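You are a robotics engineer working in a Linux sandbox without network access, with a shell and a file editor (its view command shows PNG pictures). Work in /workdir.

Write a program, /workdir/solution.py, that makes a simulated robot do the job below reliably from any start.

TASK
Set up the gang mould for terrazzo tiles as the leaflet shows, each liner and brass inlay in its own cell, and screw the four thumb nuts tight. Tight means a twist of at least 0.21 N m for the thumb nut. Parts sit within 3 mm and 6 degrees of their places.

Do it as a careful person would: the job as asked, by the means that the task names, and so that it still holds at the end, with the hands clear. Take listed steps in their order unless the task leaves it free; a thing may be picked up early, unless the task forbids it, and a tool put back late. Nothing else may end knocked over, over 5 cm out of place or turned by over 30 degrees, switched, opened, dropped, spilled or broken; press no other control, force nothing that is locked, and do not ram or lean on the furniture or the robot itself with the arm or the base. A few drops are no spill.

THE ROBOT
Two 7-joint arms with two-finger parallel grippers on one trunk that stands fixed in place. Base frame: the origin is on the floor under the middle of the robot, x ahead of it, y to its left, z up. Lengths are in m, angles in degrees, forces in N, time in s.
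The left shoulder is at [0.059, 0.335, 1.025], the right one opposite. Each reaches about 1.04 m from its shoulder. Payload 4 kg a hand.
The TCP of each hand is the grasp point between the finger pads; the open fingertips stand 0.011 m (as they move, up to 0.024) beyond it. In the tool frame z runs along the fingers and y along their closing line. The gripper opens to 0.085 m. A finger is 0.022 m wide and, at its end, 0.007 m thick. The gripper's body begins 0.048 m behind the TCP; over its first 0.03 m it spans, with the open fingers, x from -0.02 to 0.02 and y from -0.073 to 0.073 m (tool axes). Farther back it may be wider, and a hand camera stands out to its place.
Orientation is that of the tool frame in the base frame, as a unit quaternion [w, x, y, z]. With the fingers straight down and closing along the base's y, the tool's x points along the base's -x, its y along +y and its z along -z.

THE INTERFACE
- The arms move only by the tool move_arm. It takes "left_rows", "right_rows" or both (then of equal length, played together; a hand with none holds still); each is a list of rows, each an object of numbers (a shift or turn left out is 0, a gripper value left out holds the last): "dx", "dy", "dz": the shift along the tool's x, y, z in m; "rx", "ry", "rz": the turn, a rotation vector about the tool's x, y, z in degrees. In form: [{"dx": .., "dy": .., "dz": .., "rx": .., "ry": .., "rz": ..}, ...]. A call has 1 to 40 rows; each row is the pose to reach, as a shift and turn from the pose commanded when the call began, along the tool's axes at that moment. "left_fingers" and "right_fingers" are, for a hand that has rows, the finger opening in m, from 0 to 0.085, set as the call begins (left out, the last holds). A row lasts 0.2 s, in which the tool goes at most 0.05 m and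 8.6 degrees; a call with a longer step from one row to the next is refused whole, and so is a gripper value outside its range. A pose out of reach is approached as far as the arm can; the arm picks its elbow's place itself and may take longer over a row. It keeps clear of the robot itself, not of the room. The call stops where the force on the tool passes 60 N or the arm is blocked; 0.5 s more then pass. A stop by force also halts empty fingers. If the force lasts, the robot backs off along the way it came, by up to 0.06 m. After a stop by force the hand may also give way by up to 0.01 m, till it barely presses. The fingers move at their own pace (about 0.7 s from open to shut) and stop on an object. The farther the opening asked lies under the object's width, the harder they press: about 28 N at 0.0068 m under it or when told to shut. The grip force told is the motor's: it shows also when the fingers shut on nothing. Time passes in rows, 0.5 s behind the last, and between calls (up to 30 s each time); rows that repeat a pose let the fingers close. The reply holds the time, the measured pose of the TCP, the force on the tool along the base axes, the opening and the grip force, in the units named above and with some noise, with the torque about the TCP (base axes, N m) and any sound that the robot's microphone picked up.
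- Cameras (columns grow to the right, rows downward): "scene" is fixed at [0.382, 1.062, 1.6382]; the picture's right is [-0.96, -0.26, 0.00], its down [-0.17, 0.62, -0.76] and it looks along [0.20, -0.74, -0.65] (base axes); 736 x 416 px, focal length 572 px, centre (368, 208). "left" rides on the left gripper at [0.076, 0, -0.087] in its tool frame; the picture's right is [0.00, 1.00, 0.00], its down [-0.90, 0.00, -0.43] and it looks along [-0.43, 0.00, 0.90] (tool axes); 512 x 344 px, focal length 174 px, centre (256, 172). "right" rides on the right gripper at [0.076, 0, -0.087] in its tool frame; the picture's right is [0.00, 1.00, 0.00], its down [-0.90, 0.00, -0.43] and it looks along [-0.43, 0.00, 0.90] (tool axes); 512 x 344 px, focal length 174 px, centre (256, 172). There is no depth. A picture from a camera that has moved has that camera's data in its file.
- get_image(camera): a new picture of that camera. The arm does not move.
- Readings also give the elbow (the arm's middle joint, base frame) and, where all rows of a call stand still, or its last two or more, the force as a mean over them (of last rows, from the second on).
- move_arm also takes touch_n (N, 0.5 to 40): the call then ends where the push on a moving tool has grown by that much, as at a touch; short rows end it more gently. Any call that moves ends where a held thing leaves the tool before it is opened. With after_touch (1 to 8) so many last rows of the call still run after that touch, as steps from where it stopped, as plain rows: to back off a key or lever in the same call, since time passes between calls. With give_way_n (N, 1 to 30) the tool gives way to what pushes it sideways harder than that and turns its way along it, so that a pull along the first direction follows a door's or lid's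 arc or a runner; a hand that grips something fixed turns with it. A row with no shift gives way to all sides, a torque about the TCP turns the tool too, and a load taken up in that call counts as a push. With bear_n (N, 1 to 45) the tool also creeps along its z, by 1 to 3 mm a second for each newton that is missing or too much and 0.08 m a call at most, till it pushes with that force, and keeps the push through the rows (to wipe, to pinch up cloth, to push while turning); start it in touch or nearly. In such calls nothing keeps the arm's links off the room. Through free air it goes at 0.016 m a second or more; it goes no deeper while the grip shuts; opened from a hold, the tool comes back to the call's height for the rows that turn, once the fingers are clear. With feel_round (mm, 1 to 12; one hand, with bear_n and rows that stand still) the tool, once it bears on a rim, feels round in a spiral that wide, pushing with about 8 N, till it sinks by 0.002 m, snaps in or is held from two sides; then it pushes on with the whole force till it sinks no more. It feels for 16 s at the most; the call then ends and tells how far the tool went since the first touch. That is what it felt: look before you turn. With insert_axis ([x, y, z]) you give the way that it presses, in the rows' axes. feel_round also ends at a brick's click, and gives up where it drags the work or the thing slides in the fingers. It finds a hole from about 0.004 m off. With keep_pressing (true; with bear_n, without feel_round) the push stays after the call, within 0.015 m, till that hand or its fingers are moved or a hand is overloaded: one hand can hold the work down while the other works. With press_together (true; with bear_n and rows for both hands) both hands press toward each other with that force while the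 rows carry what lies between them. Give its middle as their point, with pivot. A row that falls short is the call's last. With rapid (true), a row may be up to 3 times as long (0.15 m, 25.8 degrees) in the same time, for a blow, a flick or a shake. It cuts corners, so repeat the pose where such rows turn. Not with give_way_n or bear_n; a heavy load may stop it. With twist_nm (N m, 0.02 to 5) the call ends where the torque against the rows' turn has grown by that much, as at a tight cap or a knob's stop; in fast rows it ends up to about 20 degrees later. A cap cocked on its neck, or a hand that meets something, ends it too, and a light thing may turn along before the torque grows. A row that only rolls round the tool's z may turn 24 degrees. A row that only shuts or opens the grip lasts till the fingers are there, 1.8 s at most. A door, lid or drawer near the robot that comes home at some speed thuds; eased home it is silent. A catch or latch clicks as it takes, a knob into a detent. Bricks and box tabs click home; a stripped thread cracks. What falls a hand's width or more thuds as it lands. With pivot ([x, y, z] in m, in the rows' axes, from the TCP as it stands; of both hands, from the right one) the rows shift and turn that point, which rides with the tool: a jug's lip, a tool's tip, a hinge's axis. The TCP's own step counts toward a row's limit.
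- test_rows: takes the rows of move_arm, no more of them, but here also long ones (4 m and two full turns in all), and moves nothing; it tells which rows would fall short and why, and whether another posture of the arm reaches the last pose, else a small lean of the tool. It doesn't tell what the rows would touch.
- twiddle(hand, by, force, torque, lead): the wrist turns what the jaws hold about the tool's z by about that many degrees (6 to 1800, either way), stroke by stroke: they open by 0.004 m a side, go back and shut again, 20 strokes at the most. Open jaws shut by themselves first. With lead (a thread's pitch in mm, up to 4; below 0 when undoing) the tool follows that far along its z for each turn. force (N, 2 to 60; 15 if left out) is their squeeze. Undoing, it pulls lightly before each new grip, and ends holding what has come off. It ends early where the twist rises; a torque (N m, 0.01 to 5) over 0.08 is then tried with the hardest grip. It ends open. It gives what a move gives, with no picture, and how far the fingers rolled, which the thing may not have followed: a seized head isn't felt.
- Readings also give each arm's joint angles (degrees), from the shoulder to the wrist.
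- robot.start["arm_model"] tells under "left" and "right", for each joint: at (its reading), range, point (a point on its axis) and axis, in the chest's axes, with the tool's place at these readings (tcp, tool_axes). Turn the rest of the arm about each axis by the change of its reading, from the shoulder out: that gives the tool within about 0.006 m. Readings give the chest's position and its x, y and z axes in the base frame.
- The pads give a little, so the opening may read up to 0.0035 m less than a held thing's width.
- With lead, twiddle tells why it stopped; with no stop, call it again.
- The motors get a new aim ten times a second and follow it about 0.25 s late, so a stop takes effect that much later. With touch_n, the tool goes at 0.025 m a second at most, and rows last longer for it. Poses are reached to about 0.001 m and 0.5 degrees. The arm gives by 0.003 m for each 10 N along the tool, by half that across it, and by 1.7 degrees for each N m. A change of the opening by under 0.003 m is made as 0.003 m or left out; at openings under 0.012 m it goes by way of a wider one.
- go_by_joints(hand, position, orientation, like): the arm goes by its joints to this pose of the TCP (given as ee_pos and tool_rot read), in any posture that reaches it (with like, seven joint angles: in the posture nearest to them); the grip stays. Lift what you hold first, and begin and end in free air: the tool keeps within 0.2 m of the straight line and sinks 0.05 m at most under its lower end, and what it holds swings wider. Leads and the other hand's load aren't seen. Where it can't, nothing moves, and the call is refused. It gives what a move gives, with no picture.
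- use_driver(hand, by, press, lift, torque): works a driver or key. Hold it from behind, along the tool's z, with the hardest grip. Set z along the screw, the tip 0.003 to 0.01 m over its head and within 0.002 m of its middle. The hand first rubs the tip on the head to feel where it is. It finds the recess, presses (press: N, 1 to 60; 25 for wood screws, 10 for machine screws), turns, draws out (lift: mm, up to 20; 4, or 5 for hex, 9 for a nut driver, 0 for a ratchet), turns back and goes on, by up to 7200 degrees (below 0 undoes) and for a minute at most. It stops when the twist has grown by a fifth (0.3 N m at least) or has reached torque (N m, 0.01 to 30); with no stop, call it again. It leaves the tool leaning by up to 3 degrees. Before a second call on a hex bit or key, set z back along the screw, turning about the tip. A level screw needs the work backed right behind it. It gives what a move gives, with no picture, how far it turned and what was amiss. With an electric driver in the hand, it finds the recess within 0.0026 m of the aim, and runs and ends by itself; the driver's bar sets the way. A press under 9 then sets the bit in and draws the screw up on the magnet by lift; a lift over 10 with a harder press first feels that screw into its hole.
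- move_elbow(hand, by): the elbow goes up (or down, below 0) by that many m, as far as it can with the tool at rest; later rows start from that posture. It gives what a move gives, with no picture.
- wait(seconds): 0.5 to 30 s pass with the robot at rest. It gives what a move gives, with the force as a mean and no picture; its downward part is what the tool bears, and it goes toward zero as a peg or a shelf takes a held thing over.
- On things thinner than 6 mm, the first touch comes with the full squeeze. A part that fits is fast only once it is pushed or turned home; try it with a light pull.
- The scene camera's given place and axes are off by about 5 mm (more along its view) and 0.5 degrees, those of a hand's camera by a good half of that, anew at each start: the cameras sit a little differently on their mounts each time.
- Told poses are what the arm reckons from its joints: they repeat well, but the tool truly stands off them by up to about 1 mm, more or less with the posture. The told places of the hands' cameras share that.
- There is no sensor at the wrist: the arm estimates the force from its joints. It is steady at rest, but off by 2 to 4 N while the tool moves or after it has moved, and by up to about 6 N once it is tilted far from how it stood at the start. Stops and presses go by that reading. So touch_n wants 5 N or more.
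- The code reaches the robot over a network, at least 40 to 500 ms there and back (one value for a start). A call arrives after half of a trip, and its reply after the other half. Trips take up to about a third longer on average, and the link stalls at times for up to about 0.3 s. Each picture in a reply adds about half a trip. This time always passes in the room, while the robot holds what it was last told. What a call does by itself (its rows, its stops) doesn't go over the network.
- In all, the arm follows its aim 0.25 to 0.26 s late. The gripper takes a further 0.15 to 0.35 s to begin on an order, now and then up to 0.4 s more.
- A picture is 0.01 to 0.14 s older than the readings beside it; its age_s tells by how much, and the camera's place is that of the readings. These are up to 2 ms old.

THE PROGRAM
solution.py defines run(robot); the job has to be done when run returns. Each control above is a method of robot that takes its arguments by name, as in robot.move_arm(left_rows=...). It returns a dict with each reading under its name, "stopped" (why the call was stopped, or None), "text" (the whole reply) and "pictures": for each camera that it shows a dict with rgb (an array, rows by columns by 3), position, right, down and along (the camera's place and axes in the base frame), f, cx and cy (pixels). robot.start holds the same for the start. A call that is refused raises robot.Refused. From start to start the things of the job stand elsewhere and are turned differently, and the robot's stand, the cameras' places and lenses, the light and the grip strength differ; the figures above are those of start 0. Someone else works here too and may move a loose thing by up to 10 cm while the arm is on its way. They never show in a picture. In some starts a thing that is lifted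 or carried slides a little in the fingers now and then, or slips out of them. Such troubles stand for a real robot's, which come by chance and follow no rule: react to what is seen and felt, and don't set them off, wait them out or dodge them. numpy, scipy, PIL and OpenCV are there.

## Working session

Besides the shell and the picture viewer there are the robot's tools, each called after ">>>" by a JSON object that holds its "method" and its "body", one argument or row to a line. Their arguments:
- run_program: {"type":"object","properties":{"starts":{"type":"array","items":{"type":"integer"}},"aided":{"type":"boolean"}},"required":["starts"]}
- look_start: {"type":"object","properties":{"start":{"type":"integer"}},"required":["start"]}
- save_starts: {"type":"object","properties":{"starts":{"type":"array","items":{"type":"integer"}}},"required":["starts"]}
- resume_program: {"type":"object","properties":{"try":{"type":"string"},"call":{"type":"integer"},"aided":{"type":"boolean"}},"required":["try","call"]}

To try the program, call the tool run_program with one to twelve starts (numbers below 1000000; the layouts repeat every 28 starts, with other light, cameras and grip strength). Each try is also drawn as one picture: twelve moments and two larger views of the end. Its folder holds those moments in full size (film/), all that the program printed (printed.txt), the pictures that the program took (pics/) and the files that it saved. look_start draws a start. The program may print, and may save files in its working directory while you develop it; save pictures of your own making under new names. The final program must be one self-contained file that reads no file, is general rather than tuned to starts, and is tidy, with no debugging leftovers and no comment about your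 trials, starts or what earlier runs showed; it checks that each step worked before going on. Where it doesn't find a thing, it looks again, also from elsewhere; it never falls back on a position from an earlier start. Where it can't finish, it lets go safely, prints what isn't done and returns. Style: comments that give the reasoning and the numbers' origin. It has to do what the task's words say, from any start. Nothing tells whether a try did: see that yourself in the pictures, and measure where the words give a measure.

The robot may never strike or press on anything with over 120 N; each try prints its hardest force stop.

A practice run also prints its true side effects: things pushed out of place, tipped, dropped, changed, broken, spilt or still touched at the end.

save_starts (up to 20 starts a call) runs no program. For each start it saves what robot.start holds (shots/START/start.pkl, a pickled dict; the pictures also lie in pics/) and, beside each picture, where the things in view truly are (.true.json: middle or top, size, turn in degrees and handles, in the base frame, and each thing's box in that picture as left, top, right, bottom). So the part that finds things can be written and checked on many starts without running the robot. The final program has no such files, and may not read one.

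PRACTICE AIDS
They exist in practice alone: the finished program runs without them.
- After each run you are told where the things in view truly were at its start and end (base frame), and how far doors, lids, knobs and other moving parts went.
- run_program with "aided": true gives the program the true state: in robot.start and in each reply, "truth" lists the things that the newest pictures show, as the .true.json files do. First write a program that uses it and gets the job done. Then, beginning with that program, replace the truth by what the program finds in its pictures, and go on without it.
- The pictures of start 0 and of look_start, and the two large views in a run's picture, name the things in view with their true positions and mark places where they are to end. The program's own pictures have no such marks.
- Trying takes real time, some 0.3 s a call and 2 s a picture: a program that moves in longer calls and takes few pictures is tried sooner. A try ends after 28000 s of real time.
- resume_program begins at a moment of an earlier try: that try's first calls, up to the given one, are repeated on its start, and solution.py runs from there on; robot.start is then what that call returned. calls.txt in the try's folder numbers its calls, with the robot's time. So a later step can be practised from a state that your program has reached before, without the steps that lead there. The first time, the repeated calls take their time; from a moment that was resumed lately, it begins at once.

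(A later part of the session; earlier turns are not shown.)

```bash
cd /workdir; cat src/70_job.py src/80_run.py; cat final.py mk.sh
```

```text
# ---------------------------------------------------------------------------
# The job
# ---------------------------------------------------------------------------

SAFE = TABLE + 0.074   # nothing on the bench is as high: the mould with its nuts comes to 68 mm
# Lines along the bench from which to look: distance ahead and twist of the hand. Each further
# one looks from another side, behind what hid a part before.
SCANS = [(0.67, 90), (0.61, 0), (0.69, 170)]
TWIST = 0.35           # N m: the 0.21 asked for, and what the reading can be off by while the hand turns


def note(*words):
    pass


def check(stopped):
    if stopped:
        raise Trouble(stopped)


def aloft(tool, load=(), level=SAFE):
    """A tool pose, raised till the hand and its load (points in its frame) clear everything."""
    points = np.r_[hand_points(0), hand_points(85), np.reshape(load, (-1, 3))]
    return raised(tool, max(level - apply(tool, points)[:, 2].min(), 0.0))


def parking_place(hand, twist):
    return tool_pose((0.5, 0.52 * SIGN[hand], 0.95), twist * SIGN[hand])


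def viewpoints(hand, point):
    """Three tool poses that point at a place, with the camera a third of the way round it each time."""
    outward = unit((point - shoulder(hand)) * (1, 1, 0))
    for twist in np.arctan2(outward[1], outward[0]) / DEG + np.array([60, 180, 300]) * SIGN[hand]:
        for lean in range(0, 41, 5):   # no more than the reach demands
            tool = shift(*point) @ turn(np.cross(outward, Z), lean) @ tool_pose((0, 0, 0), twist)
            tool = aloft(tool @ shift(z=(SAFE - point[2]) / tool[2, 2]))
            if posture(hand, tool)[0] < REACH:
                break
        yield within_reach(hand, tool)


class Hold:
    """A part in a hand. `grip` is the tool's pose in the part's frame."""

    # How far the part may be from where it is thought to be, about the pads: level along them,
    # across them and upward. Pictures tell its distance poorly, so what has happened to it matters.
    TAKEN = spread(2, 0.3, 0.15, 0.3, 0.15, 0.4)     # it still stands on a known level
    CARRIED = spread(0.4, 0.2, 2.5, 0.2, 0.7, 0.3)   # it may have slid down
    PUSHED = spread(1.3, 0.3, 1.5, 0.3, 2, 0.4)

    def __init__(self, arm, thing, grip, width):
        self.arm, self.thing, self.grip, self.width = arm, thing, grip, width
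        self.origin = thing.pose
        self.doubt = self.TAKEN if upright(thing.pose) else self.PUSHED

    @property
    def load(self):
        return apply(inv(self.grip), self.thing.kind.corners)

    @property
    def lost(self):
        return self.arm.opening < self.width - 4 * MM   # the pads give by 3.5 mm at most

    def refit(self, view):
        """See how the part sits now: it can slide along the pads and turn about their closing line."""
        kind, pose, doubt = self.thing.kind, view.tool @ inv(self.grip), self.doubt
        pads = view.tool @ shift(z=tip_ahead(self.width) - 5 * MM)
        pads = pads @ turn(Y, np.arctan2(pads[2, 0], pads[2, 2]) / DEG)
        axes, most = inv(pose) @ pads, 4 * doubt
        tilts = int(most[4] / DEG / 3)
        turned = [pads @ turn(Y, 3 * step) @ inv(axes) for step in range(-tilts, tilts + 1)]
        turned += [pose @ turn(Z, angle) for angle in range(5, 30, 5) if kind is NUTS]   # it can roll
        offsets = lattice(pads[:3, 0], pads[:3, 2], most[[0, 2]] / MM // 1.5 * 1.5)
        carried, finds = doubt is self.CARRIED, []
        for first in [pose] + sweep(kind, turned, offsets[offsets[:, 2] < MM] if carried else offsets, [view], ())[:2]:
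            start = pose @ turn(Z, yaw_of(inv(pose) @ first) * (kind is NUTS))
            # Nothing slides upward by itself, and a slide of under 1.5 mm is not told from none.
            for loose in (doubt, doubt * (1, 1, 0.1, 1, 1, 1)):
                fit = fit_shape(kind.shape, start, [view], loose, (), (2, 1.5), axes, first)
                step = to_step(inv(pads) @ fit.pose @ axes)
                if not carried or step[2] < -1.5 * MM:
                    break
            # By confirmed length: a pose that hides its doubtful edges must not gain by that.
            finds.append((fit.support * fit.length * np.exp(-((step / doubt)[::2] ** 2).sum() / 15), fit))
        fit = best(finds)[1]
        note("held", *[s / max(fit.length, 1) for s, _ in finds], merit(kind, fit, [view], ()), inv(pads) @ fit.pose @ axes)
        if merit(kind, fit, [view], ()) < FOUND / 3:
            raise Trouble(f"the {kind.name} is not seen in the fingers")
        self.thing.pose, self.grip, self.doubt = fit.pose, inv(fit.pose) @ view.tool, self.CARRIED


class Job:
    def __init__(self, robot):
        self.robot, self.readings = robot, dict(robot.start)
        self.arms = {hand: Arm(robot, hand, self.readings) for hand in HANDS}
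        self.bench, self.hold = Bench(), None

    # -- Getting about ------------------------------------------------------

    def travel(self, arm, goal, fingers=None):
        """Up, across and down to the goal; the way down ends at a touch."""
        load = self.hold.load if self.hold and self.hold.arm is arm else ()
        start, end = (within_reach(arm.hand, aloft(tool, load)) for tool in (arm.aim, goal))
        across = [aloft(pose, load, SAFE - 0.003) for pose in path(arm.hand, start, end)]
        if apart(arm.aim, start)[0] > 3 * MM:
            check(arm.play(path(arm.hand, arm.aim, start, 0.02)))
        # The elbow drifts sideways over many moves, and the wrist's joints with it.
        drifted = np.abs(arm.joints - posture(arm.hand, arm.aim)[1]).max() > 25
        if not len(load) and (drifted or not passable(arm.hand, [start] + across)):
            arm.move(raised(start, 0.05))   # as far as it gets
            if not arm.swing(raised(end, 0.05)) and arm.swing(parking_place(arm.hand, 180)):
                arm.swing(raised(end, 0.05))
            across = path(arm.hand, arm.aim, end)
        check(arm.play(across + [end], fingers))
        if apart(end, goal)[0] > MM:
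            check(arm.move(goal, pace=0.005, touch_n=12))

    def park(self, arm):
        """Out of the other arm's way and clear of the bench."""
        place = parking_place(arm.hand, 150)
        if apart(arm.aim, place)[0] > 0.02:
            try:
                self.travel(arm, place)
            except Trouble:
                arm.swing(place)

    def use(self, hand):
        self.park(self.arms[HANDS[hand == "left"]])
        return self.arms[hand]

    # -- Looking ------------------------------------------------------------

    def scan(self, hand, ahead, twist):
        """One hand looks along its half of the bench, in pictures that overlap by half."""
        arm, views = self.use(hand), []
        for y in np.arange(0.6, -0.01, -0.12):
            tool = tool_pose((ahead, y * SIGN[hand], 0.873), twist * SIGN[hand])
            self.travel(arm, within_reach(hand, tool), OPEN)
            views.append(arm.look())
        if arm.lens.wood is None:
            arm.lens.learn_wood(views[1:])
            fit_mount(views)
        return views

    def look_round(self, point):
        """Pictures of a place from three sides."""
        arm, views = self.use(HANDS[int(point[1] < 0)]), []
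        for tool in viewpoints(arm.hand, point):
            self.travel(arm, tool, OPEN)
            views.append(arm.look())
        return views

    def search(self, kind, points, views):
        """Look all round these points for missing parts, and then where the pictures suggest.

        A weak find waits till all those places have been seen.
        """
        bench, finds = self.bench, []
        for point in itertools.chain(points, bench.strays(kind, views)):
            finds.append(bench.examine(kind, point, self.look_round(point)))
            bench.accept(finds, 1.5 * CLEARLY, True)
            if not bench.missing([kind]):
                break
        bench.accept(finds, CLEARLY, True)

    def make_sure(self, kinds, views=()):
        for thing in self.bench.loose(*kinds):
            if not thing.sure:
                self.bench.forget(thing)
                self.search(thing.kind, [thing.middle], views)

    def survey(self):
        """Check the known parts and look for all others, from new sides while any is missing."""
        bench, views = self.bench, []
        for ahead, twist in SCANS:
            views += [view for hand in HANDS for view in self.scan(hand, ahead, twist)]
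            bench.find_all(views)
            if bench.missing([BASE]):
                continue
            self.make_sure(PARTS, views)
            for kind in dict.fromkeys(bench.missing(PARTS)):
                if bench.missing([kind]):
                    self.search(kind, [], views)
            if not bench.missing(PARTS):
                return
            note("missing", *[kind.name for kind in bench.missing(PARTS)])
        if bench.missing([BASE]):
            raise Trouble("the base is not to be found")

    # -- The base -----------------------------------------------------------

    def slide_base(self):
        """Both hands take the two near studs and slide the base to where they reach all of it."""
        base = self.bench.base
        goal = working_place(base.pose, self.bench.room(base))
        note("slide", base.pose, goal)
        if max(apart(base.pose, goal) / np.array([4 * MM, 2])) < 1:
            return
        studs = np.array([(x, y, STUD_TOP - 16) for x, y in STUDS]) * MM
        near = studs[np.argsort(apply(base.pose, studs)[:, 0])[:2]]
        near = near[np.argsort(-apply(base.pose, near)[:, 1])]
        grips = {}
        for hand, stud in zip(HANDS, near):
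            # Cameras and wrists outward, so that the hands have room side by side.
            twist = -90 * SIGN[hand] + wrap(yaw_of(base.pose) - 90, 180)
            options = [inv(base.pose) @ tool_pose(apply(base.pose, stud), twist, lean * Y)
                       @ shift(z=-tip_ahead(0.0)) for lean in range(0, -26, -5)]
            able = np.isfinite(strain(hand, base.pose @ options, 0.04) + strain(hand, goal @ options, 0.04))
            grips[hand] = options[able.argmax() if able.any() else -1]
        self.park(self.arms["left"])
        for hand in HANDS[::-1]:
            arm = self.arms[hand]
            self.travel(arm, aloft(base.pose @ grips[hand]), 0.03)
            self.bench.refit_mould([arm.look()])
            check(arm.move(base.pose @ grips[hand], pace=0.005, touch_n=10))
        # The two cameras differ a little about the base's place; each hand stays where it is.
        grips = {hand: inv(base.pose) @ arm.aim for hand, arm in self.arms.items()}
        self.together(grips, [base.pose], 0.0)
        if min(arm.opening for arm in self.arms.values()) < 3 * MM:
            raise Trouble("a hand has missed its stud")
        step = to_step(inv(base.pose) @ goal)
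        count = int(apart(base.pose, goal)[0] / 0.003 + apart(base.pose, goal)[1]) + 1
        self.together(grips, [base.pose @ from_step(step * min(i / count, 1)) for i in range(1, count + 3)])
        self.bench.move_mould(goal)
        self.together(grips, [goal], 0.03)
        for arm in self.arms.values():
            check(arm.move(within_reach(arm.hand, aloft(arm.aim)), pace=0.02))
        self.bench.refit_mould([self.arms["left"].look()])

    def together(self, grips, poses, fingers=None):
        """Move both hands with the base through its poses."""
        options = {hand + "_rows": arm.rows([pose @ grips[hand] for pose in poses])
                   for hand, arm in self.arms.items()}
        if fingers is not None:
            options.update({hand + "_fingers": fingers for hand in HANDS})
        stopped = self.arms["left"].note(self.robot.move_arm(**options))
        for hand, arm in self.arms.items():
            arm.resync(None if stopped else poses[-1] @ grips[hand])
        check(stopped)

    # -- Picking and placing ------------------------------------------------

    def take(self, thing, carry, insist):
        """Grip a part as planned; False if a close look at it calls for a new plan first."""
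        arm, kind = self.use(carry.hand), thing.kind

        def above():
            tool = thing.pose @ carry.grip
            way = way_in(tool)
            return within_reach(arm.hand, shift(*way / way[2] * (aloft(tool)[2, 3] - tool[2, 3])) @ tool)

        thing.pose, self.bench.begun = carry.origin, True
        self.travel(arm, above(), OPEN)
        if not self.bench.confirm(thing, arm.look()) and not (insist and thing.kind is kind and thing.sure):
            return False
        tool, thing.sure = thing.pose @ carry.grip, not askew(thing.pose)   # a failed grip may tip it
        check(arm.move(above(), fingers=carry.width + 2 * carry.play))
        stopped = arm.move(shift(*way_in(tool) * 0.025) @ tool, tool, pace=0.005, touch_n=10)
        if arm.is_off(tool):   # the fingertips may just touch down
            raise Trouble(stopped or "the hand did not get to the " + kind.name)
        # Closing centres the part between the pads and squares it to them.
        miss = to_step(inv(tool) @ arm.pose) * (1, 0, 1, 0, 1, 0)
        arm.play([arm.aim], 0.0, free=False)
        state(arm, "gripped %.1f" % (carry.width * 1000))
        if not -0.004 < arm.opening - carry.width < 0.002:
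            raise Trouble("the fingers did not close on the " + kind.name)
        self.hold = Hold(arm, thing, carry.grip @ from_step(miss), carry.width)
        self.hold.refit(arm.look())
        check(arm.move(shift(*way_in(tool) * 0.012) @ arm.aim, pace=0.004))
        return True

    def line_up(self, targets, height):
        """Bring the held part above the best of the targets, and see how it sits in the fingers.

        Returns the target, the fingers' play there and the last picture.
        """
        hold, arm = self.hold, self.hold.arm
        for _ in range(3):
            landing = plan_landing(hold.thing.kind, arm.hand, aloft(arm.aim, hold.load), hold.grip, hold.width,
                                   targets, height, self.bench.room(hold.thing))
            if not landing:
                raise Trouble(f"the {hold.thing.kind.name} can't be set in as it is held")
            goal = raised(landing[0], height) @ hold.grip
            if apart(arm.aim, goal)[0] > 0.02:
                self.travel(arm, goal)
            else:
                check(arm.move(raised(goal, 0.005), goal, pace=0.005, touch_n=12))
            view = arm.look()
            if hold.lost:
                raise Trouble(f"the {hold.thing.kind.name} has slipped out")
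            hold.refit(view)
            if max(apart(goal, raised(landing[0], height) @ hold.grip) / np.array([3 * MM, 2])) < 1:
                break
        return (*landing, view)

    def release(self, play):
        arm, width, self.hold = self.hold.arm, self.hold.width, None
        arm.play([arm.aim], width + 2 * min(play, 0.004), free=False)
        free = shift(*way_in(arm.aim) * 0.028) @ arm.aim
        check(arm.move(free, within_reach(arm.hand, aloft(free)), pace=0.015))

    def set_down(self, spots):
        hold, arm = self.hold, self.hold.arm
        spot, play, _ = self.line_up(spots, 0.025)
        tool = spot @ hold.grip
        if not arm.press(raised(tool, 0.025), raised(tool, 0.006), pace=0.004, force=8):
            arm.press(raised(tool, -0.003), pace=0.001, force=6)
        if hold.lost or arm.pose[2, 3] > tool[2, 3] + 0.008:
            raise Trouble(f"the {hold.thing.kind.name} did not get down to its spot")
        state(arm, "set down %.1f" % ((arm.pose[2, 3] - tool[2, 3]) * 1000))
        hold.thing.pose, hold.thing.sure = spot, abs(wrap(tilt_of(spot), 90)) < 1   # else it will tip
        self.release(play)

    def fetch(self, seat):
        """Take the best-placed part for a seat, by way of a free spot where one grip won't do."""
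        bench = self.bench
        for turn_number in range(12):
            self.make_sure([seat.kind])
            targets = alike(seat.kind, raised(bench.place_of(seat), seat.rest))
            plans = [(*plan_carry(thing, targets, seat.entry + 0.005, bench.room(thing), bench.base.pose), thing)
                     for thing in bench.loose(seat.kind)]
            carry, direct, cost, thing = min(plans, key=lambda plan: plan[2] - 30 * bench.urgency(plan[3]),
                                             default=[None] * 4)
            if not carry:   # it may lie other than it seems, or another part of this step is in the way
                for thing in bench.loose(seat.kind):
                    thing.sure = False
                step = next(step for step in bench.steps if seat in step)
                step.append(step.pop(step.index(seat)))
                break
            note("plan", seat.name, carry.hand, direct, cost, twist_and_lean(carry.grip)[1][1], carry.width * 1000, carry.play * 1000, tilt_of(carry.origin), tilt_of(carry.target))
            if self.take(thing, carry, turn_number % 3 == 2):
                if direct:
                    return
                self.set_down([carry.target])
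        raise Trouble("no way was found to bring the " + seat.name)

    def insert(self, seat, tool):
        """Lower the held part into its seat; True if it went all the way."""
        arm = self.hold.arm

        def depth():
            return arm.pose[2, 3] - tool[2, 3]

        if not arm.press(raised(tool, max(seat.entry - 0.009, -0.002)), pace=0.001, force=6):
            arm.press(raised(tool, -0.003), pace=0.002, force=7)
        state(arm, "down %.1f" % (depth() * 1000))
        for push in (8, 8, 15):   # a rim may hold it up, then the shoulder below a stud's thread
            if depth() > 3 * MM and not self.hold.lost:
                arm.play([arm.aim] * 3, bear_n=push, feel_round=3, insert_axis=(-arm.aim[2, :3]).tolist())
                state(arm, "felt %.1f %s" % (depth() * 1000, (arm.pose[:2, 3] - tool[:2, 3]).round(4) * 1000))
        # Halfway to the lowest ledge that may hold it up: its own guide, or a liner beside it.
        home = (seat.rest + min(seat.entry, LINER * MM)) / 2
        return depth() < home and np.linalg.norm(arm.pose[:2, 3] - tool[:2, 3]) < 6 * MM

    def start_nut(self, seat, tool):
        """Set the held nut on its stud and turn it in by a tooth; True if a light pull finds it fast."""
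        arm, grip = self.hold.arm, self.hold.grip
        arm.press(raised(tool, seat.entry - 0.003), pace=0.001, force=6)
        tool = raised(tool, arm.pose[2, 3] - tool[2, 3])
        poses = [tool @ inv(grip) @ turn(Z, -angle) @ grip for angle in np.linspace(0, NUTS.period, 5)]
        # The arm is soft: aiming 4 mm lower presses with about 5 N.
        check(arm.play([raised(pose, -0.004) for pose in poses] + poses[-1:], free=False))
        arm.press(raised(poses[-1], 0.006), pace=0.001, force=6)
        fast = arm.pose[2, 3] < tool[2, 3] + 0.0025
        state(arm, "nut %.1f %s" % ((tool @ inv(grip))[2, 3] * 1000 - 787, fast))
        check(arm.play(poses[-1:], free=False))
        return fast

    def bring_home(self, seat):
        """Put the held part in its seat, with a new look before each attempt; gives the fingers' play."""
        bench, hold, arm = self.bench, self.hold, self.hold.arm
        height = max(seat.entry + 0.008, 0.022)
        # A nut finds its stud from 1.3 mm off and can't feel round, so it is tried beside the aim too.
        asides = [(0, 0)] * 2 + list(polygon(1.5 * MM, 4)) * (seat.kind is NUTS)
        for aside in asides:
            place = raised(bench.place_of(seat), seat.rest)
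            target, play, view = self.line_up(alike(seat.kind, place), height - seat.rest)
            bench.refit_mould([view])
            if seat.on:   # a liner has a little play, mostly in turning about its pin
                offset = bench.seated(seat.on, [view], spread(0.5, 0.2, 0.1, 0.03, 0.03, 0.5))[1]
                seat.on.thing.pose = levelled(seat.on.thing.pose @ offset)
            pose = bench.place_of(seat) @ inv(place) @ target
            tool, lower = shift(*aside) @ pose @ hold.grip, self.start_nut if seat.kind is NUTS else self.insert
            if not arm.press(raised(tool, seat.entry + 0.006), raised(tool, seat.entry + 0.004), pace=0.003, force=8):
                if lower(seat, tool) and not hold.lost:
                    hold.thing.pose = raised(pose, seat.rest * (seat.kind is NUTS))
                    return play
            self.draw_out(tool[2, 3] + height)
        raise Trouble(f"the {seat.name} does not go in")

    def draw_out(self, level):
        """Lift the held part till the TCP is at this level. A part that sticks is let go of."""
        hold, arm = self.hold, self.hold.arm
        hold.doubt, low = Hold.PUSHED, -np.inf
        arm.play([raised(arm.aim, 0.004)] * 2, free=False)   # takes the push off
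        while arm.pose[2, 3] > low + 2 * MM and not hold.lost:
            low = arm.pose[2, 3]
            # Lifting the mould by one edge takes some 12 N.
            if low > level or not arm.press(raised(arm.aim, level - low), pace=0.002, force=10):
                return check(arm.play([arm.aim] * 2))
        hold.thing.pose = arm.pose @ inv(hold.grip)
        self.release(0.003)
        raise Trouble(f"the {hold.thing.kind.name} has stayed behind")

    def check_seat(self, seat, arm):
        """See that a part has stayed where the hand left it; where one picture leaves doubt, look round it."""
        bench, thing, play = self.bench, seat.thing, spread(1, 1, 1, 1, 1, 2)
        for close in (True, False):
            views = [arm.look()] if close else self.look_round(thing.middle)
            bench.refit_mould(views)
            if bench.seated(seat, views, play)[0] > (CLEARLY if close else FOUND):
                return
        bench.forget(thing)
        raise Trouble(f"the {seat.name} is not seen in its place")

    def fill(self, seat):
        self.fetch(seat)
        arm, play = self.hold.arm, self.bring_home(seat)
        seat.thing = self.hold.thing
        self.release(play)
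        if seat.kind is not NUTS:   # a nut has been tried with a pull
            self.check_seat(seat, arm)

    # -- The nuts -----------------------------------------------------------

    def tighten(self, seat, stops):
        """Turn a nut, with strokes of the whole hand about its stud, till so many have met the torque."""
        bench, width = self.bench, 30 * MM
        plan = plan_strokes(bench.place_of(seat), bench.room(seat.thing))
        if not plan:
            raise Trouble(f"no hand can turn {seat.name}")
        arm, grip, stroke = self.use(plan[0]), *plan[1:]
        note("strokes", arm.hand, stroke, *twist_and_lean(grip)[1], twist_and_lean(bench.place_of(seat) @ grip)[0])
        self.travel(arm, within_reach(arm.hand, aloft(bench.place_of(seat) @ grip)), width + 0.012)
        bench.refit_mould([arm.look()])
        place = bench.place_of(seat)

        def arc(first, last, sink):
            count = int(abs(last - first) / 7.5) + 1
            return [raised(place @ turn(Z, -first - share * (last - first)) @ grip, sink * (0.5 - share))
                    for share in np.arange(1, count + 1) / count]

        def centred():
            """The arm yields to the nut along the closing line, which tells where the stud is."""
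            closing = arm.aim[:3, 1]
            return shift(*closing * (closing @ (arm.pose[:3, 3] - arm.aim[:3, 3]))) @ place

        check(arm.move(aloft(place @ grip), raised(place @ grip, 0.5 * MM), pace=0.004, touch_n=10))
        for number in range(max(int(THREAD - seat.turned), 0) // stroke + 12):
            arm.play([arm.aim], 0.0, free=False)
            if not -0.004 < arm.opening - width < 0.002:
                break
            place = centred()
            stopped = arm.play(arc(0, stroke, MM), free=False, twist_nm=TWIST)
            angle, place = -wrap(yaw_of(inv(place) @ arm.aim @ inv(grip))), centred()
            seat.turned += angle
            state(arm, "stroke %d %.0f" % (number, seat.turned))
            arm.play([arm.aim], width + 0.012, free=False)
            # A twist that rises before the nut can be down comes from something else. The count of
            # degrees may be short, so a nut that hardly turns at all is believed sooner.
            stops -= "torque" in (stopped or "") and seat.turned > (0.8 if angle < 25 else 0.96) * THREAD
            if not stops:
                break
            check(arm.play(arc(angle, 0, -MM)))
        if stops:
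            if not seat.tight:   # it may never have caught its thread
                bench.forget(seat.thing)
            raise Trouble(f"{seat.name} does not get tight")
        seat.tight, seat.thing.pose = True, bench.place_of(seat)
        check(arm.move(within_reach(arm.hand, aloft(arm.aim)), pace=0.015))

    # -- The whole ----------------------------------------------------------

    def put_away(self):
        """Set what is held on a free spot, or else back where it came from."""
        hold, arm, bench = self.hold, self.hold.arm, self.bench
        self.draw_out(within_reach(arm.hand, aloft(arm.aim, hold.load))[2, 3])
        try:
            self.set_down(free_spots(hold.thing.kind, bench.room(hold.thing), bench.base.pose) + [hold.origin])
        except Trouble:
            if self.hold and not hold.lost:
                tool = hold.origin @ hold.grip
                self.travel(arm, within_reach(arm.hand, aloft(tool, hold.load)))
                arm.press(raised(tool, -0.01), pace=0.003, force=7)
                hold.thing.pose = arm.pose @ inv(hold.grip)

    def free_hands(self):
        """Set aside what is held, and lift both hands clear."""
        try:
            if self.hold and not self.hold.lost:
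                self.put_away()
        except Trouble as trouble:
            print("While setting a part aside:", trouble)
        if self.hold:   # it has fallen, or will now
            self.hold.thing.pose = self.hold.arm.pose @ inv(self.hold.grip)
            self.bench.forget(self.hold.thing, self.hold.origin)
        self.hold = None
        for arm in self.arms.values():
            if apart(arm.aim, aloft(arm.aim))[0] > 3 * MM:
                arm.play([arm.aim], arm.opening + 0.008, free=False)
                arm.move(within_reach(arm.hand, aloft(arm.aim)), pace=0.01)

    def persist(self, action, *arguments):
        """Do a step; after any trouble, look at the whole bench again and begin the step anew."""
        for attempt in range(6):
            try:
                if attempt:
                    self.free_hands()
                    self.survey()
                return action(*arguments)
            except (Trouble, self.robot.Refused) as trouble:
                last = trouble
                print(f"{self.readings['time_s']:.0f} s:", trouble)
        raise Trouble(last)

    def begin(self):
        for hand, arm in self.arms.items():
            arm.swing(parking_place(hand, 90))
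        self.survey()

    def advance(self, step):
        """Do the next open seat of a step, if there is one."""
        seat = next((seat for seat in step if not seat.done), None)
        if seat and not seat.thing and not self.bench.adopt(seat):
            self.fill(seat)
        if seat and seat.kind is NUTS:
            self.tighten(seat, 3)

    def work(self):
        if not self.bench.things:
            self.persist(self.begin)
            self.persist(self.slide_base)
            dump(self, "base")
        for step in self.bench.steps:
            while not all(seat.done for seat in step):
                self.persist(self.advance, step)
                dump(self, sum(seat.done for seat in self.bench.seats))
        for seat in self.bench.steps[-1][:-1]:   # the later nuts have drawn the straps down further
            self.persist(self.tighten, seat, 1)

    def finish(self):
        """Let go of everything and take the hands back to where they began."""
        try:
            self.free_hands()
            for arm in self.arms.values():
                self.park(arm)
            for arm in self.arms.values():
                arm.swing(arm.home)
        except (Trouble, self.robot.Refused) as trouble:
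            print("While clearing the hands:", trouble)


def run(robot):
    job = Job(robot)
    try:
        job.work()
    except Trouble as trouble:
        print("Giving up:", trouble)
    finally:
        job.finish()
    undone = [seat.name for seat in job.bench.seats if not seat.done]
    print("Not done: " + "; ".join(undone) if undone else "The mould is set up and its four nuts are tight.")
# builds the final solution.py from src, without the development hooks
import glob,re,ast
s=''.join(open(f).read() for f in sorted(glob.glob('/workdir/src/*.py')))
s=s.replace('def note(*words):\n    pass\n\n\n','')
s=''.join(l for l in s.splitlines(True) if not re.match(r'\s+(note|state|dump)\(',l))
s=s.replace('        if not self.bench.things:\n            self.persist(self.begin)\n            self.persist(self.slide_base)\n','        self.persist(self.begin)\n        self.persist(self.slide_base)\n')
s=s.replace('for number in range(max(int(THREAD','for _ in range(max(int(THREAD')
ast.parse(s); open('/workdir/solution.py','w').write(s); print(len(s.splitlines()),'lines')
cd /workdir; cat src/*.py dev/rec.py "$@" > solution.py; python3 -c "import ast;ast.parse(open('solution.py').read())"
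```

```bash
cd /workdir; cat dev/rec.py dev/full.py dev/drop.py dev/e15.py; cat off.py t78.py t84.py t87.py t90.py t71.py t77.py tr.sh ed.py
```

```text
import pickle, time, os, sys, builtins
EVENTS=[]
def print(*a):
    t=' '.join(map(str,a)); EVENTS.append(t); log('!!',t)
def log(*a):
    with open('trace.txt','a') as f: builtins.print(*a,file=f)
def summary(job):
    builtins.print('seats',sum(bool(s.thing) for s in job.bench.seats),'tight',sum(s.tight for s in job.bench.seats),'calls',job.robot.n,'cpu',round(time.process_time()))
    for e in EVENTS[-12:]: builtins.print(e[:150])
class Spy:
    """counts calls, logs pictures"""
    def __init__(s,robot): s.r=robot; s.start=robot.start; s.Refused=robot.Refused; s.n=0; s.last=None
    def __getattr__(s,k):
        f=getattr(s.r,k)
        def g(**kw):
            s.n+=1
            try: s.last=f(**kw)
            except s.Refused as e: print('REFUSED',k,e); raise
            with open('replies.txt','a') as h: builtins.print('#',s.n,k,{a:(b if not a.endswith('rows') else (len(b),[round(x*(1000 if i<3 else 1),1) for i,x in enumerate(b[-1].values())])) for a,b in kw.items()},'\n',s.last.get('text'),file=h)
            return s.last
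        return g
_look=Arm.look
TAG=['']; JOB=[]
def look(self,tag=None):
    pic=self.robot.get_image(camera=self.hand)
    picture=pic["pictures"][self.hand]
    small={k:v for k,v in picture.items() if k!='rgb'}; small['png']=cv2.imencode('.png',np.ascontiguousarray(picture['rgb']))[1]
    with open('log.pkl','ab') as f: pickle.dump(dict(things=[(t.kind.name,t.pose) for t in JOB[0].bench.things] if JOB else [],tag=tag or TAG[0],held=(JOB[0].hold.thing.kind.name,JOB[0].hold.grip,JOB[0].hold.doubt is not Hold.PUSHED) if JOB and JOB[0].hold else None,cam=self.hand,pic=small,mount=self.lens.mount.copy(),wood=self.lens.wood,opening=self.opening,truth=pic.get('truth'),t=self.readings['time_s'],J=self.joints,aim=self.aim,n=getattr(self.robot,'n',0)),f)
    log('  [look',self.hand[0],self.robot.n,']')
    return View(picture, self.lens, self.opening)
Arm.look=look
np.set_printoptions(suppress=True,linewidth=200)
def pp(T): return f"[{T[0,3]*1000:.1f} {T[1,3]*1000:.1f} {T[2,3]*1000:.1f}] yaw {yaw_of(T):.1f} tilt {tilt_of(T):.1f}"
def ps(T):
    s=to_step(T); return str(np.round(np.r_[s[:3]*1000,s[3:]/DEG],2))
def state(a,tag=''):
    e=to_step(a.pose@inv(a.aim)); log(tag,a.hand[0],np.round(a.pose[:3,3]*1000,1),'e',np.round((a.pose[:3,3]-a.aim[:3,3])*1000,1),np.round(e[3:]/DEG,2),'F',np.round(a.force,1),'Tq',a.readings[a.hand+'_ft_torque'],'w',round(a.opening*1000,1),a.readings[a.hand+'_gripper_force'],'t',a.readings['time_s'],(a.readings['stopped'] or '')[:70].replace('stopped in row','').replace('the force on the tool changed by as much as was','TOUCH'),[v for k,v in a.readings.items() if 'sound' in k or 'hear' in k] or '')
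def note(*w):
    log(' ',*[(pp(x) if np.linalg.norm(x[:3,3])>.2 else ps(x)) if isinstance(x,np.ndarray) and x.shape==(4,4) else (round(float(x),2) if isinstance(x,(float,np.floating)) else x) for x in w])
ALLK={k.name:k for k in [BASE,SIDES,STRAPS,DIVIDERS,NUTS,TRAY,LINER_TRAY,RACK,CRADLE,*LINERS.values(),*INLAYS.values()]}
def dump(job,name):
    b=job.bench
    d=dict(things=[(t.kind.name,t.pose) for t in b.things],seats=[b.things.index(s.thing) if s.thing else None for s in b.seats],
           arms={h:(a.aim,a.doubt,a.lens.mount,a.lens.wood) for h,a in job.arms.items()},readings={k:v for k,v in job.readings.items() if k not in('pictures','truth')},n=job.robot.n,nuts=[(s.turned,s.tight) for s in b.seats])
    pickle.dump(d,open(f'ck_{name}.pkl','wb')); log('== checkpoint',name,'call',job.robot.n,'t',job.readings['time_s'],'cpu',round(time.process_time()))
def restore(job,f):
    d=pickle.load(open(f,'rb')); b=job.bench
    b.things=[Thing(ALLK[n],p) for n,p in d['things']]
    for s,i in zip(b.seats,d['seats']): s.thing=None if i is None else b.things[i]
    for t in [b.base]+[s.thing for s in b.seats if s.thing]: t.pose=levelled(t.pose)
    for h,a in job.arms.items(): a.aim,a.doubt,a.lens.mount,a.lens.wood=d['arms'][h]
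    job.readings.update(d['readings']); job.robot.n=d['n']
    for s,n in zip(b.seats,d.get('nuts',[])): s.turned,s.tight=n
def devjob(robot,f=None):
    r=Spy(robot); st=r.start
    if f: r.start=dict(pickle.load(open(f,'rb'))['readings'])
    job=Job(r); JOB.append(job)
    if f: restore(job,f)
    return job
def autock(robot,pat='*'):
    import glob
    def d(f):
        r=pickle.load(open(f,'rb'))['readings']; s=robot.start
        return sum(np.abs(np.array(r[k])-s[k]).sum() for k in ('left_joint angles','right_joint angles'))+abs(r['time_s']-s['time_s'])*.02
    f=min(glob.glob(f'/workdir/runs/{pat}/ck_*.pkl'),key=d); log('resuming',f,d(f)); builtins.print('resuming',f,round(d(f),2)); return f
def run(robot):
    job=devjob(robot)
    try: job.work()
    except Trouble as e: print('GIVE UP',e)
    except Exception:
        import traceback; traceback.print_exc(file=sys.stdout)
    job.finish()
    summary(job)
RNG=np.random.default_rng(0); WANT=[False]; TRUTH=[]
_travel=Job.travel
def travel(self,arm,goal,fingers=None):
    if self.hold and self.hold.arm is arm and WANT[0] and apart(arm.aim,goal)[0]>.05:
        WANT[0]=False; load=self.hold.load
        start,end=(within_reach(arm.hand,aloft(t,load)) for t in (arm.aim,goal))
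        across=[aloft(p,load,SAFE-.003) for p in path(arm.hand,start,end)]
        check(arm.play(path(arm.hand,arm.aim,start,.02)))
        k=int(RNG.integers(len(across)))
        if k: check(arm.play(across[:k]))
        arm.play((across[k:]+[end]*3)[:3],self.hold.width+.012); arm.play([arm.aim],0.0,free=False)
        raise Trouble('TEST DROP of %s at %d/%d'%(self.hold.thing.kind.name,k,len(across)))
    _travel(self,arm,goal,fingers)
Job.travel=travel
_examine=Bench.examine
def examine(self,kind,point,views):
    r=_examine(self,kind,point,views)
    T=[t for t in JOB[0].robot.last.get('truth') or [] if kind.name.split()[-1] in t['name']]
    p=apply(r[1],r[2].middle)
    t=min(T,key=lambda t:np.linalg.norm(p-t['centre']),default=None)
    log('!!   ex',JOB[0].robot.n,r[2].name,round(r[0],2),(p*1000).round(),'tilt %.0f'%tilt_of(r[1]),'true',t and (t['name'][:3],((t['centre']-p)*1000).round().tolist(),t['tilt']))
    return r
Bench.examine=examine
def run(robot):
    global RNG
    RNG=np.random.default_rng(int(robot.start['left_ee_pos'][0]*1e4)+SEED)
    job=devjob(robot)
    try:
        job.persist(job.begin); job.persist(job.slide_base); dump(job,'base')
        for i,seat in enumerate(job.bench.seats):
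            if seat.on and not seat.on.thing: continue
            WANT[0]=RNG.random()<PROB.get(seat.kind.name.split()[-1],0)
            for attempt in range(4):
                try:
                    if attempt: job.free_hands(); job.survey()
                    if not job.bench.loose(seat.kind) and attempt>1: break
                    if not job.bench.adopt(seat): job.fill(seat)
                    break
                except (Trouble,robot.Refused) as e: print(f"{job.readings['time_s']:.0f} s #{job.robot.n}:",e)
            dump(job,i)
            if not seat.thing:
                print('GAVE UP',seat.name); job.free_hands()
                if not job.bench.loose(seat.kind): seat.kind.count-=1
    except Exception:
        import traceback; traceback.print_exc(file=sys.stdout)
    job.finish()
    builtins.print('seats',sum(bool(s.thing) for s in job.bench.seats),'cpu',round(time.process_time()),[e for e in EVENTS if 'GAVE' in e])
def run(robot):
    job=devjob(robot,autock(robot,'032_start48*'))
    job.bench.begun=True
    try:
        while not all(s.done for s in job.bench.steps[0]): job.persist(job.advance,job.bench.steps[0])
    except Trouble as e: print('GIVE UP',e)
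    job.finish(); summary(job)
import pickle,glob,sys
def lib(files=None):
    g={}
    for f in sorted(glob.glob('/workdir/src/*.py')):
        exec(compile(open(f).read(),f,'exec'),g)
    return g
globals().update(lib())
from mont import mont
def toolpose(st,h):
    q=st[h+'_tool_rot']; T=shift(*st[h+'_ee_pos']); T[:3,:3]=Rotation.from_quat([q[1],q[2],q[3],q[0]]).as_matrix(); return T
def oldview(l,mount=np.eye(4)):
    h=l['cam']; return View(l['pic'],mount,toolpose(l['state'],h),l['state'][h+'_gripper_width'])
def draw(view,things,fx=3,others=(),crop=None,hand=False,pad=15):
    im=cv2.resize(np.ascontiguousarray(view.rgb[...,::-1]),None,fx=fx,fy=fx,interpolation=cv2.INTER_CUBIC)
    allp=[]
    for i,(sh,po) in enumerate(things):
        s=view.edges_of(sh,po,[t for j,t in enumerate(things) if j!=i]+list(others))
        if not len(s): continue
        px=view.project(apply(po,s[:,:3])); allp.append(px)
        for u in (px+.5)*fx-.5: cv2.circle(im,(int(round(u[0]*16)),int(round(u[1]*16))),8 if fx<4 else 14,(255,0,255),-1,cv2.LINE_AA,4)
    if hand:
        for so in hand_shape(view.opening).in_view:
            px=view.project(apply(view.tool,so.corners)); hull=cv2.convexHull(np.clip((px+.5)*fx-.5,-5e3,5e3).astype(np.int32))
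            cv2.polylines(im,[hull],True,(0,255,0),1)
    if crop and allp:
        a=np.vstack(allp); lo=np.maximum(a.min(0)-pad,0)*fx; hi=(a.max(0)+pad)*fx
        im=im[int(lo[1]):int(hi[1]),int(lo[0]):int(hi[0])]
    return im
def pp(T): 
    return f"[{T[0,3]*1000:.2f} {T[1,3]*1000:.2f} {T[2,3]*1000:.2f}] yaw {yaw_of(T):.2f} tilt {tilt_of(T):.2f}"
def ps(T):
    s=to_step(T); return str(np.round(np.r_[s[:3]*1000,s[3:]/DEG],2))
def dimfit(make,d0,poses,viewsets,loose,others=(),mountfree=False,mount=np.eye(4),iters=(4,3,2,2,2),sig=2.0):
    """make(dims)->Shape with constant sample count is not guaranteed, so use per-iteration numeric derivative via nearest sample index"""
    from scipy.optimize import least_squares
    names=list(d0); d=np.array([d0[k] for k in names],float); dinit=d.copy(); poses=list(poses); exp=list(poses)
    for reach in iters:
        sh=make(dict(zip(names,d))); D=[]
        for k in range(len(d)):
            for e in (1e-3,-1e-3):
                dd=d.copy(); dd[k]+=e; s2=make(dict(zip(names,dd)))
                if len(s2.samples)==len(sh.samples): break
            D.append((s2.samples[:,:3]-sh.samples[:,:3])/e)
        D=np.stack(D,-1)
        sh.samples=np.c_[sh.samples,np.arange(len(sh.samples))]
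        n=len(d)+6*len(poses)+6; A=np.zeros((n,n)); b=np.zeros(n); tot=0;L=0;sq=0
        for i,(po,views) in enumerate(zip(poses,viewsets)):
            sl=slice(len(d)+6*i,len(d)+6*i+6); A[sl,sl]+=np.diag(loose**-2.); b[sl]-=to_step(inv(exp[i])@po)/loose**2
            for v in views:
                s=v.edges_of(sh,po,others)
                if not len(s): continue
                m=Matches(v,s,po,reach); pts,miss,w=m.errors(po,reach*0.35); g=m.gradient(pts)
                J=np.zeros((len(s),n)); J[:,:len(d)]=np.einsum('ni,nik->nk',g@po[:3,:3],D[s[:,14].astype(int)])
                J[:,sl]=lever(pts,g,po)
                if mountfree: J[:,-6:]=-lever(pts,g,v.camera)
                A+=J.T@(J*w[:,None]); b-=J.T@(miss*w); tot+=w.sum(); L+=m.length.sum(); sq+=(w*miss**2).sum()
        pm=spread(3,3,3,.4,.4,.4)**-2.; A[-6:,-6:]+=np.diag(pm)
        if mountfree: b[-6:]-=pm*to_step(mount)
        A[:len(d),:len(d)]+=np.eye(len(d))/sig**2; b[:len(d)]-=(d-dinit)/sig**2
        x=np.linalg.solve(A,b); d+=x[:len(d)]
        for i in range(len(poses)): poses[i]=poses[i]@from_step(x[len(d)+6*i:len(d)+6*i+6])
        if mountfree:
            mount=mount@from_step(x[-6:])
            for vs in viewsets:
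                for v in vs: v.lens.mount=mount
    sd=np.sqrt(np.diag(np.linalg.inv(A)))[:len(d)]
    print(' '.join(f'{k}={v:.2f}({s:.2f})' for k,v,s in zip(names,d,sd)),'| support %.2f rms %.2f'%(tot/L,np.sqrt(sq/tot)))
    return dict(zip(names,d)),poses,mount
def logview(l,lens=None):
    if lens is None: lens=Lens(); lens.mount=l['mount']; lens.wood=l.get('wood')
    v=View(l['pic'],lens,l['opening']); v.tag=l['tag']; v.cam=l['cam']; return v
def loadlog(n): return pickle.load(open(glob.glob(f'/workdir/runs/{n:03d}_*/log.pkl')[0],'rb'))

SURV={int(f.split('start')[1].split('/')[0]):f for f in sorted(glob.glob('/workdir/runs/00[89]_*/log.pkl'))}
def surv(s): return pickle.load(open(SURV[s],'rb'))

def survviews(s):
    le={h:Lens() for h in HANDS}; V=[logview(l,le[l['cam']]) for l in surv(s)]
    for h in HANDS: le[h].learn_wood([v for v in V if v.cam==h and v.tag=='survey'])
    for h in HANDS: W=[v for v in V if v.cam==h and v.tag=="survey"]; fit_mount(W)
    return V

def readlog(path):
    L=[]
    with open(path,'rb') as f:
        while True:
            try: l=pickle.load(f)
            except EOFError: return L
            if isinstance(l,list): return l
            if 'pic' in l: l['pic']['rgb']=cv2.imdecode(l['pic']['png'],1)
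            L.append(l)
np.set_printoptions(suppress=True,linewidth=200)
SURV.pop(8); SURV.pop(24)
for f in sorted(glob.glob('/workdir/runs/0[1-9]*_start*/log.pkl')+glob.glob('/workdir/runs/[1-9]*_start*/log.pkl')):
    s=int(f.split('start')[1].split('/')[0])
    if 'resume' not in f and s not in SURV: SURV[s]=f
def surv(s): return [l for l in readlog(SURV[s])[:16] if l['tag'] in ('survey','cal')]
ALLK={k.name:k for k in [BASE,SIDES,STRAPS,DIVIDERS,NUTS,TRAY,LINER_TRAY,RACK,CRADLE,*LINERS.values(),*INLAYS.values()]}
def rlog(n): return readlog(glob.glob(f'/workdir/runs/{n}*/log.pkl')[0])
def world(l,boards=False): return [(ALLK[n].shape,p) for n,p in l['things'] if boards or ALLK[n].colour!='wood']
def loadck(f):
    d=pickle.load(open(f,'rb')); b=Bench()
    b.things=[Thing(ALLK[n],p) for n,p in d['things']]
    for s,i in zip(b.seats,d['seats']): s.thing=None if i is None else b.things[i]
    return b
from cases import *
# top view of the believed world at a call
def topview(things,c,r=.2,px=700):
    im=np.full((px,px,3),255,np.uint8); s=px/(2*r)
    col={'wood':(150,200,230),'grey':(120,120,120),'white':(200,200,200),'dark':(0,0,0),'brass':(0,150,200),'red':(0,0,255),'green':(0,170,0),'blue':(255,0,0),'yellow':(0,220,220)}
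    S=sorted([(apply(t.pose,so.corners)[:,2].max(),i,j) for i,t in enumerate(things) for j,so in enumerate(t.kind.shape.solids)])
    for _,i,j in S:
        t=things[i]; P=apply(t.pose,t.kind.shape.solids[j].corners); uv=np.c_[-(P[:,1]-c[1]),-(P[:,0]-c[0])]*s+px/2
        h=cv2.convexHull(uv.round().astype(np.int32)); cv2.fillConvexPoly(im,h,col[t.kind.colour]); cv2.polylines(im,[h],True,(60,60,60),1)
    return im
def bench_at(run,c):
    L=logs(run); i=min(range(len(L)),key=lambda k:abs(L[k]['n']-int(c))); b=Bench(); b.things=[Thing(ALLK[a],p) for a,p in L[i]['things']]
    for s in b.seats:
        if not s.on or s.on.thing: b.adopt(s)
    return b
if __name__=='__main__':
    ims=[]
    for a in sys.argv[1:]:
        run,c=a.split(':'); b=bench_at(run,c); ims.append(topview(b.things,b.base.pose[:3,3]-(.06,.03,0),.24,500))
    mont(ims,3,'v/a.png')
from t78 import *
import time
for a in sys.argv[1:]:
    run,c,name=a.split(':'); b=bench_at(run,c); k=ALLK[name.replace('_',' ')]
    for t in b.loose(k):
        print(name,pp(t.pose)); room=b.room(t); t.pose=room.lay(k,t.pose); print(' laid',pp(t.pose))
        seat=next(s for s in b.seats if s.kind is k and not s.thing)
        for leg in range(4):
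            t0=time.time(); c,direct,cost=plan_carry(t,alike(k,raised(b.place_of(seat),seat.rest)),seat.entry+.005,room,b.base.pose)
            if not c: print('  NONE',round(time.time()-t0,1),len(free_spots(k,room,b.base.pose))); break
            print('  ',c.hand,direct,round(cost,1),'w',round(c.width*1000,1),'play',c.play,pp(c.origin@c.grip@DOWN),'->',pp(c.target@c.grip@DOWN),'|',pp(c.target),round(time.time()-t0,1))
            if direct: break
            t.pose=c.target
            if k is SIDES and askew(t.pose): t.pose=levelled(t.pose); t.pose[2,3]=apply(c.target,k.corners)[:,2].min()
from t78 import *
import re,time
G=Bench.examine.__globals__
def nt(*w):
    if w[0]=='examined': print('   now',[round(float(x),2) for x in w[2:-1]],pp(w[-1]))
G['note']=nt
for a in sys.argv[1:]:
    run,lo,hi=a.split(':'); T=open(glob.glob(f'runs/{run}/trace.txt')[0]).read().splitlines(); L=logs(run); n=0; k=0
    for l in T:
        if '[look' in l: n=int(l.split()[2])
        if l.startswith('  examined'):
            k+=1
            if not int(lo)<=k<=int(hi): continue
            i=[x['n'] for x in L].index(n); V=views_of(L[i-2:i+1]); b=bench_at(run,n); name=re.match(r'  examined (\D+) \d',l).group(1)
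            # the point the tool aimed at
            A=sum(np.eye(3)-np.outer(v.tool[:3,2],v.tool[:3,2]) for v in V)+1e-4*np.diag([0,0,1]); B=sum((np.eye(3)-np.outer(v.tool[:3,2],v.tool[:3,2]))@v.tool[:3,3] for v in V)+1e-4*np.array([0,0,.77])
            p=np.linalg.solve(A,B); p[2]=np.clip(p[2],.75,.79); print(k,n,l[2:],p.round(3)); r=b.examine(ALLK[name],p,V)
from t78 import *
import time
def replay(b,t):
    k=t.kind; room=b.room(t)
    seat=next(s for s in b.seats if s.kind is k and not s.thing)
    for leg in range(4):
        t0=time.time(); c,direct,cost=plan_carry(t,alike(k,raised(b.place_of(seat),seat.rest)),seat.entry+.005,room,b.base.pose)
        if not c: print('  NONE',round(time.time()-t0,1),len(free_spots(k,room,b.base.pose))); break
        print('  ',c.hand,direct,round(cost,1),'w',round(c.width*1000,1),'play',c.play,pp(c.origin@c.grip@DOWN),'->',pp(c.target@c.grip@DOWN),'|',pp(c.target),round(time.time()-t0,1))
        if direct: break
        t.pose=c.target
        if k is SIDES and askew(t.pose): t.pose=levelled(t.pose); t.pose[2,3]=apply(c.target,k.corners)[:,2].min()
def case(run,ns,k,p):
    L=logs(run); V=views_of([l for l in L if l['n'] in ns]); b=bench_at(run,ns[-1])
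    for s in b.seats:
        if s.kind is NUTS:
            for t in b.loose(NUTS):
                if np.linalg.norm(t.pose[:2,3]-b.place_of(s)[:2,3])<.004: s.thing=t
    s,pose,k=b.examine(k,np.array(p),V); print(k.name,round(s,2),pp(pose)); t=Thing(k,pose); b.things.append(t); return b,t
if __name__=='__main__':
    replay(*case('037_start120',(204,208,210),LINERS['yellow'],(.724,.002,.778)))
    replay(*case('037_start119',(963,965,967),NUTS,(.678,-.254,.757)))
from off import *
import time
# plans for random toppled poses
rng=np.random.default_rng(int(sys.argv[2]))
b=loadck(sys.argv[1])
cases={'divider':[turn(X,90),turn(X,-90)],'thumb nut':[turn(X,180),turn(Y,90)@turn(Z,15)],'red liner':[turn(X,180)],'green liner':[turn(X,180),np.eye(4)],'square inlay':[turn(Y,90)],'hexagon inlay':[turn(Y,90)],'round inlay':[turn(Y,90)],'slotted side':[turn(X,90),turn(X,-90),np.eye(4)],'strap':[np.eye(4)]}
for name,atts in cases.items():
    k=ALLK[name]; out=[]; seat=next((s for s in b.seats if s.kind is k and not s.thing),None)
    if not seat or len(sys.argv)>4 and name not in sys.argv[4:]: continue
    place=(b.base.pose@seat.on.local if seat.on else b.base.pose)@seat.local
    for rep in range(int(sys.argv[3])):
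        room=b.room(b.loose(k)[0])
        for _ in range(5000):
            att=atts[rng.integers(len(atts))]
            p=shift(rng.uniform(.55,.82),rng.uniform(-.4,.2)+.25*(k.size[0]>.1))@turn(Z,rng.uniform(0,360))@att@shift(*-k.middle)
            p=rested(k,p,[TABLE,BOARD,TABLE+.011,LEVELS[2]][rng.integers(4)])
            if room.bears(k,p) and abs(room.gaps(apply(p,k.skin)).min())<1e-4: break
        t=Thing(k,p); t0=time.time(); s='(%.2f %.2f %.0f)'%(*t.middle[:2],tilt_of(p))
        for leg in range(5):
            c,direct,cost=plan_carry(t,alike(k,raised(place,seat.rest)),seat.entry+.005,room,b.base.pose)
            if not c: s+=' NONE'; break
            s+=f" {c.hand[0]}{tilt_of(c.origin@c.grip@DOWN):.0f}>{tilt_of(c.target@c.grip@DOWN):.0f}/{c.cost:.0f}"
            t.pose=c.target
            if k is SIDES and askew(t.pose): t.pose=levelled(t.pose); t.pose[2,3]=apply(c.target,k.corners)[:,2].min()
            if direct: break
        out.append(s+' %.0fs'%(time.time()-t0))
    print(name,' | '.join(out),flush=True)
from cases import *
# usage: t77.py run:call[:raw] ...  whole pictures with the world drawn
ims=[]
for a in sys.argv[1:]:
    run,c,*raw=a.split(':'); L=logs(run); i=min(range(len(L)),key=lambda k:abs(L[k]['n']-int(c)))
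    ims.append(draw(logview(L[i]),[] if raw else world(L[min(i+1,len(L)-1)]),2)[:560,130:900])
mont(ims,2,'v/a.png')
# tr.sh RUN FROM TO : condensed trace between two call numbers
bash brief.sh runs/$1/trace.txt | awk -v a=$2 -v b=$3 '/look/{n=$3+0} n>=a&&n<=b' | grep -v 'found\|^stroke\|traces' | sed -E 's/ F \[[^]]*\]//; s/: it sank and bears.*/ SANK/; s/ cpu.*//' | awk '/look/{printf "%s", $3 " "; next}{print}' | cut -c1-140
import glob
def _f(a):
    F=[f for f in glob.glob('/workdir/src/*.py') if a in open(f).read()]
    assert len(F)==1 and open(F[0]).read().count(a)==1,(F,a); return F[0],open(F[0]).read()
def sub(*w):
    a,b=w[-2:]; f,s=_f(a); open(f,'w').write(s.replace(a,b))
def between(*w):
    a,b,new=w[-3:]; f,s=_f(a); i=s.index(a); j=s.index(b,i+1) if b else len(s); open(f,'w').write(s[:i]+new+s[j:])
```

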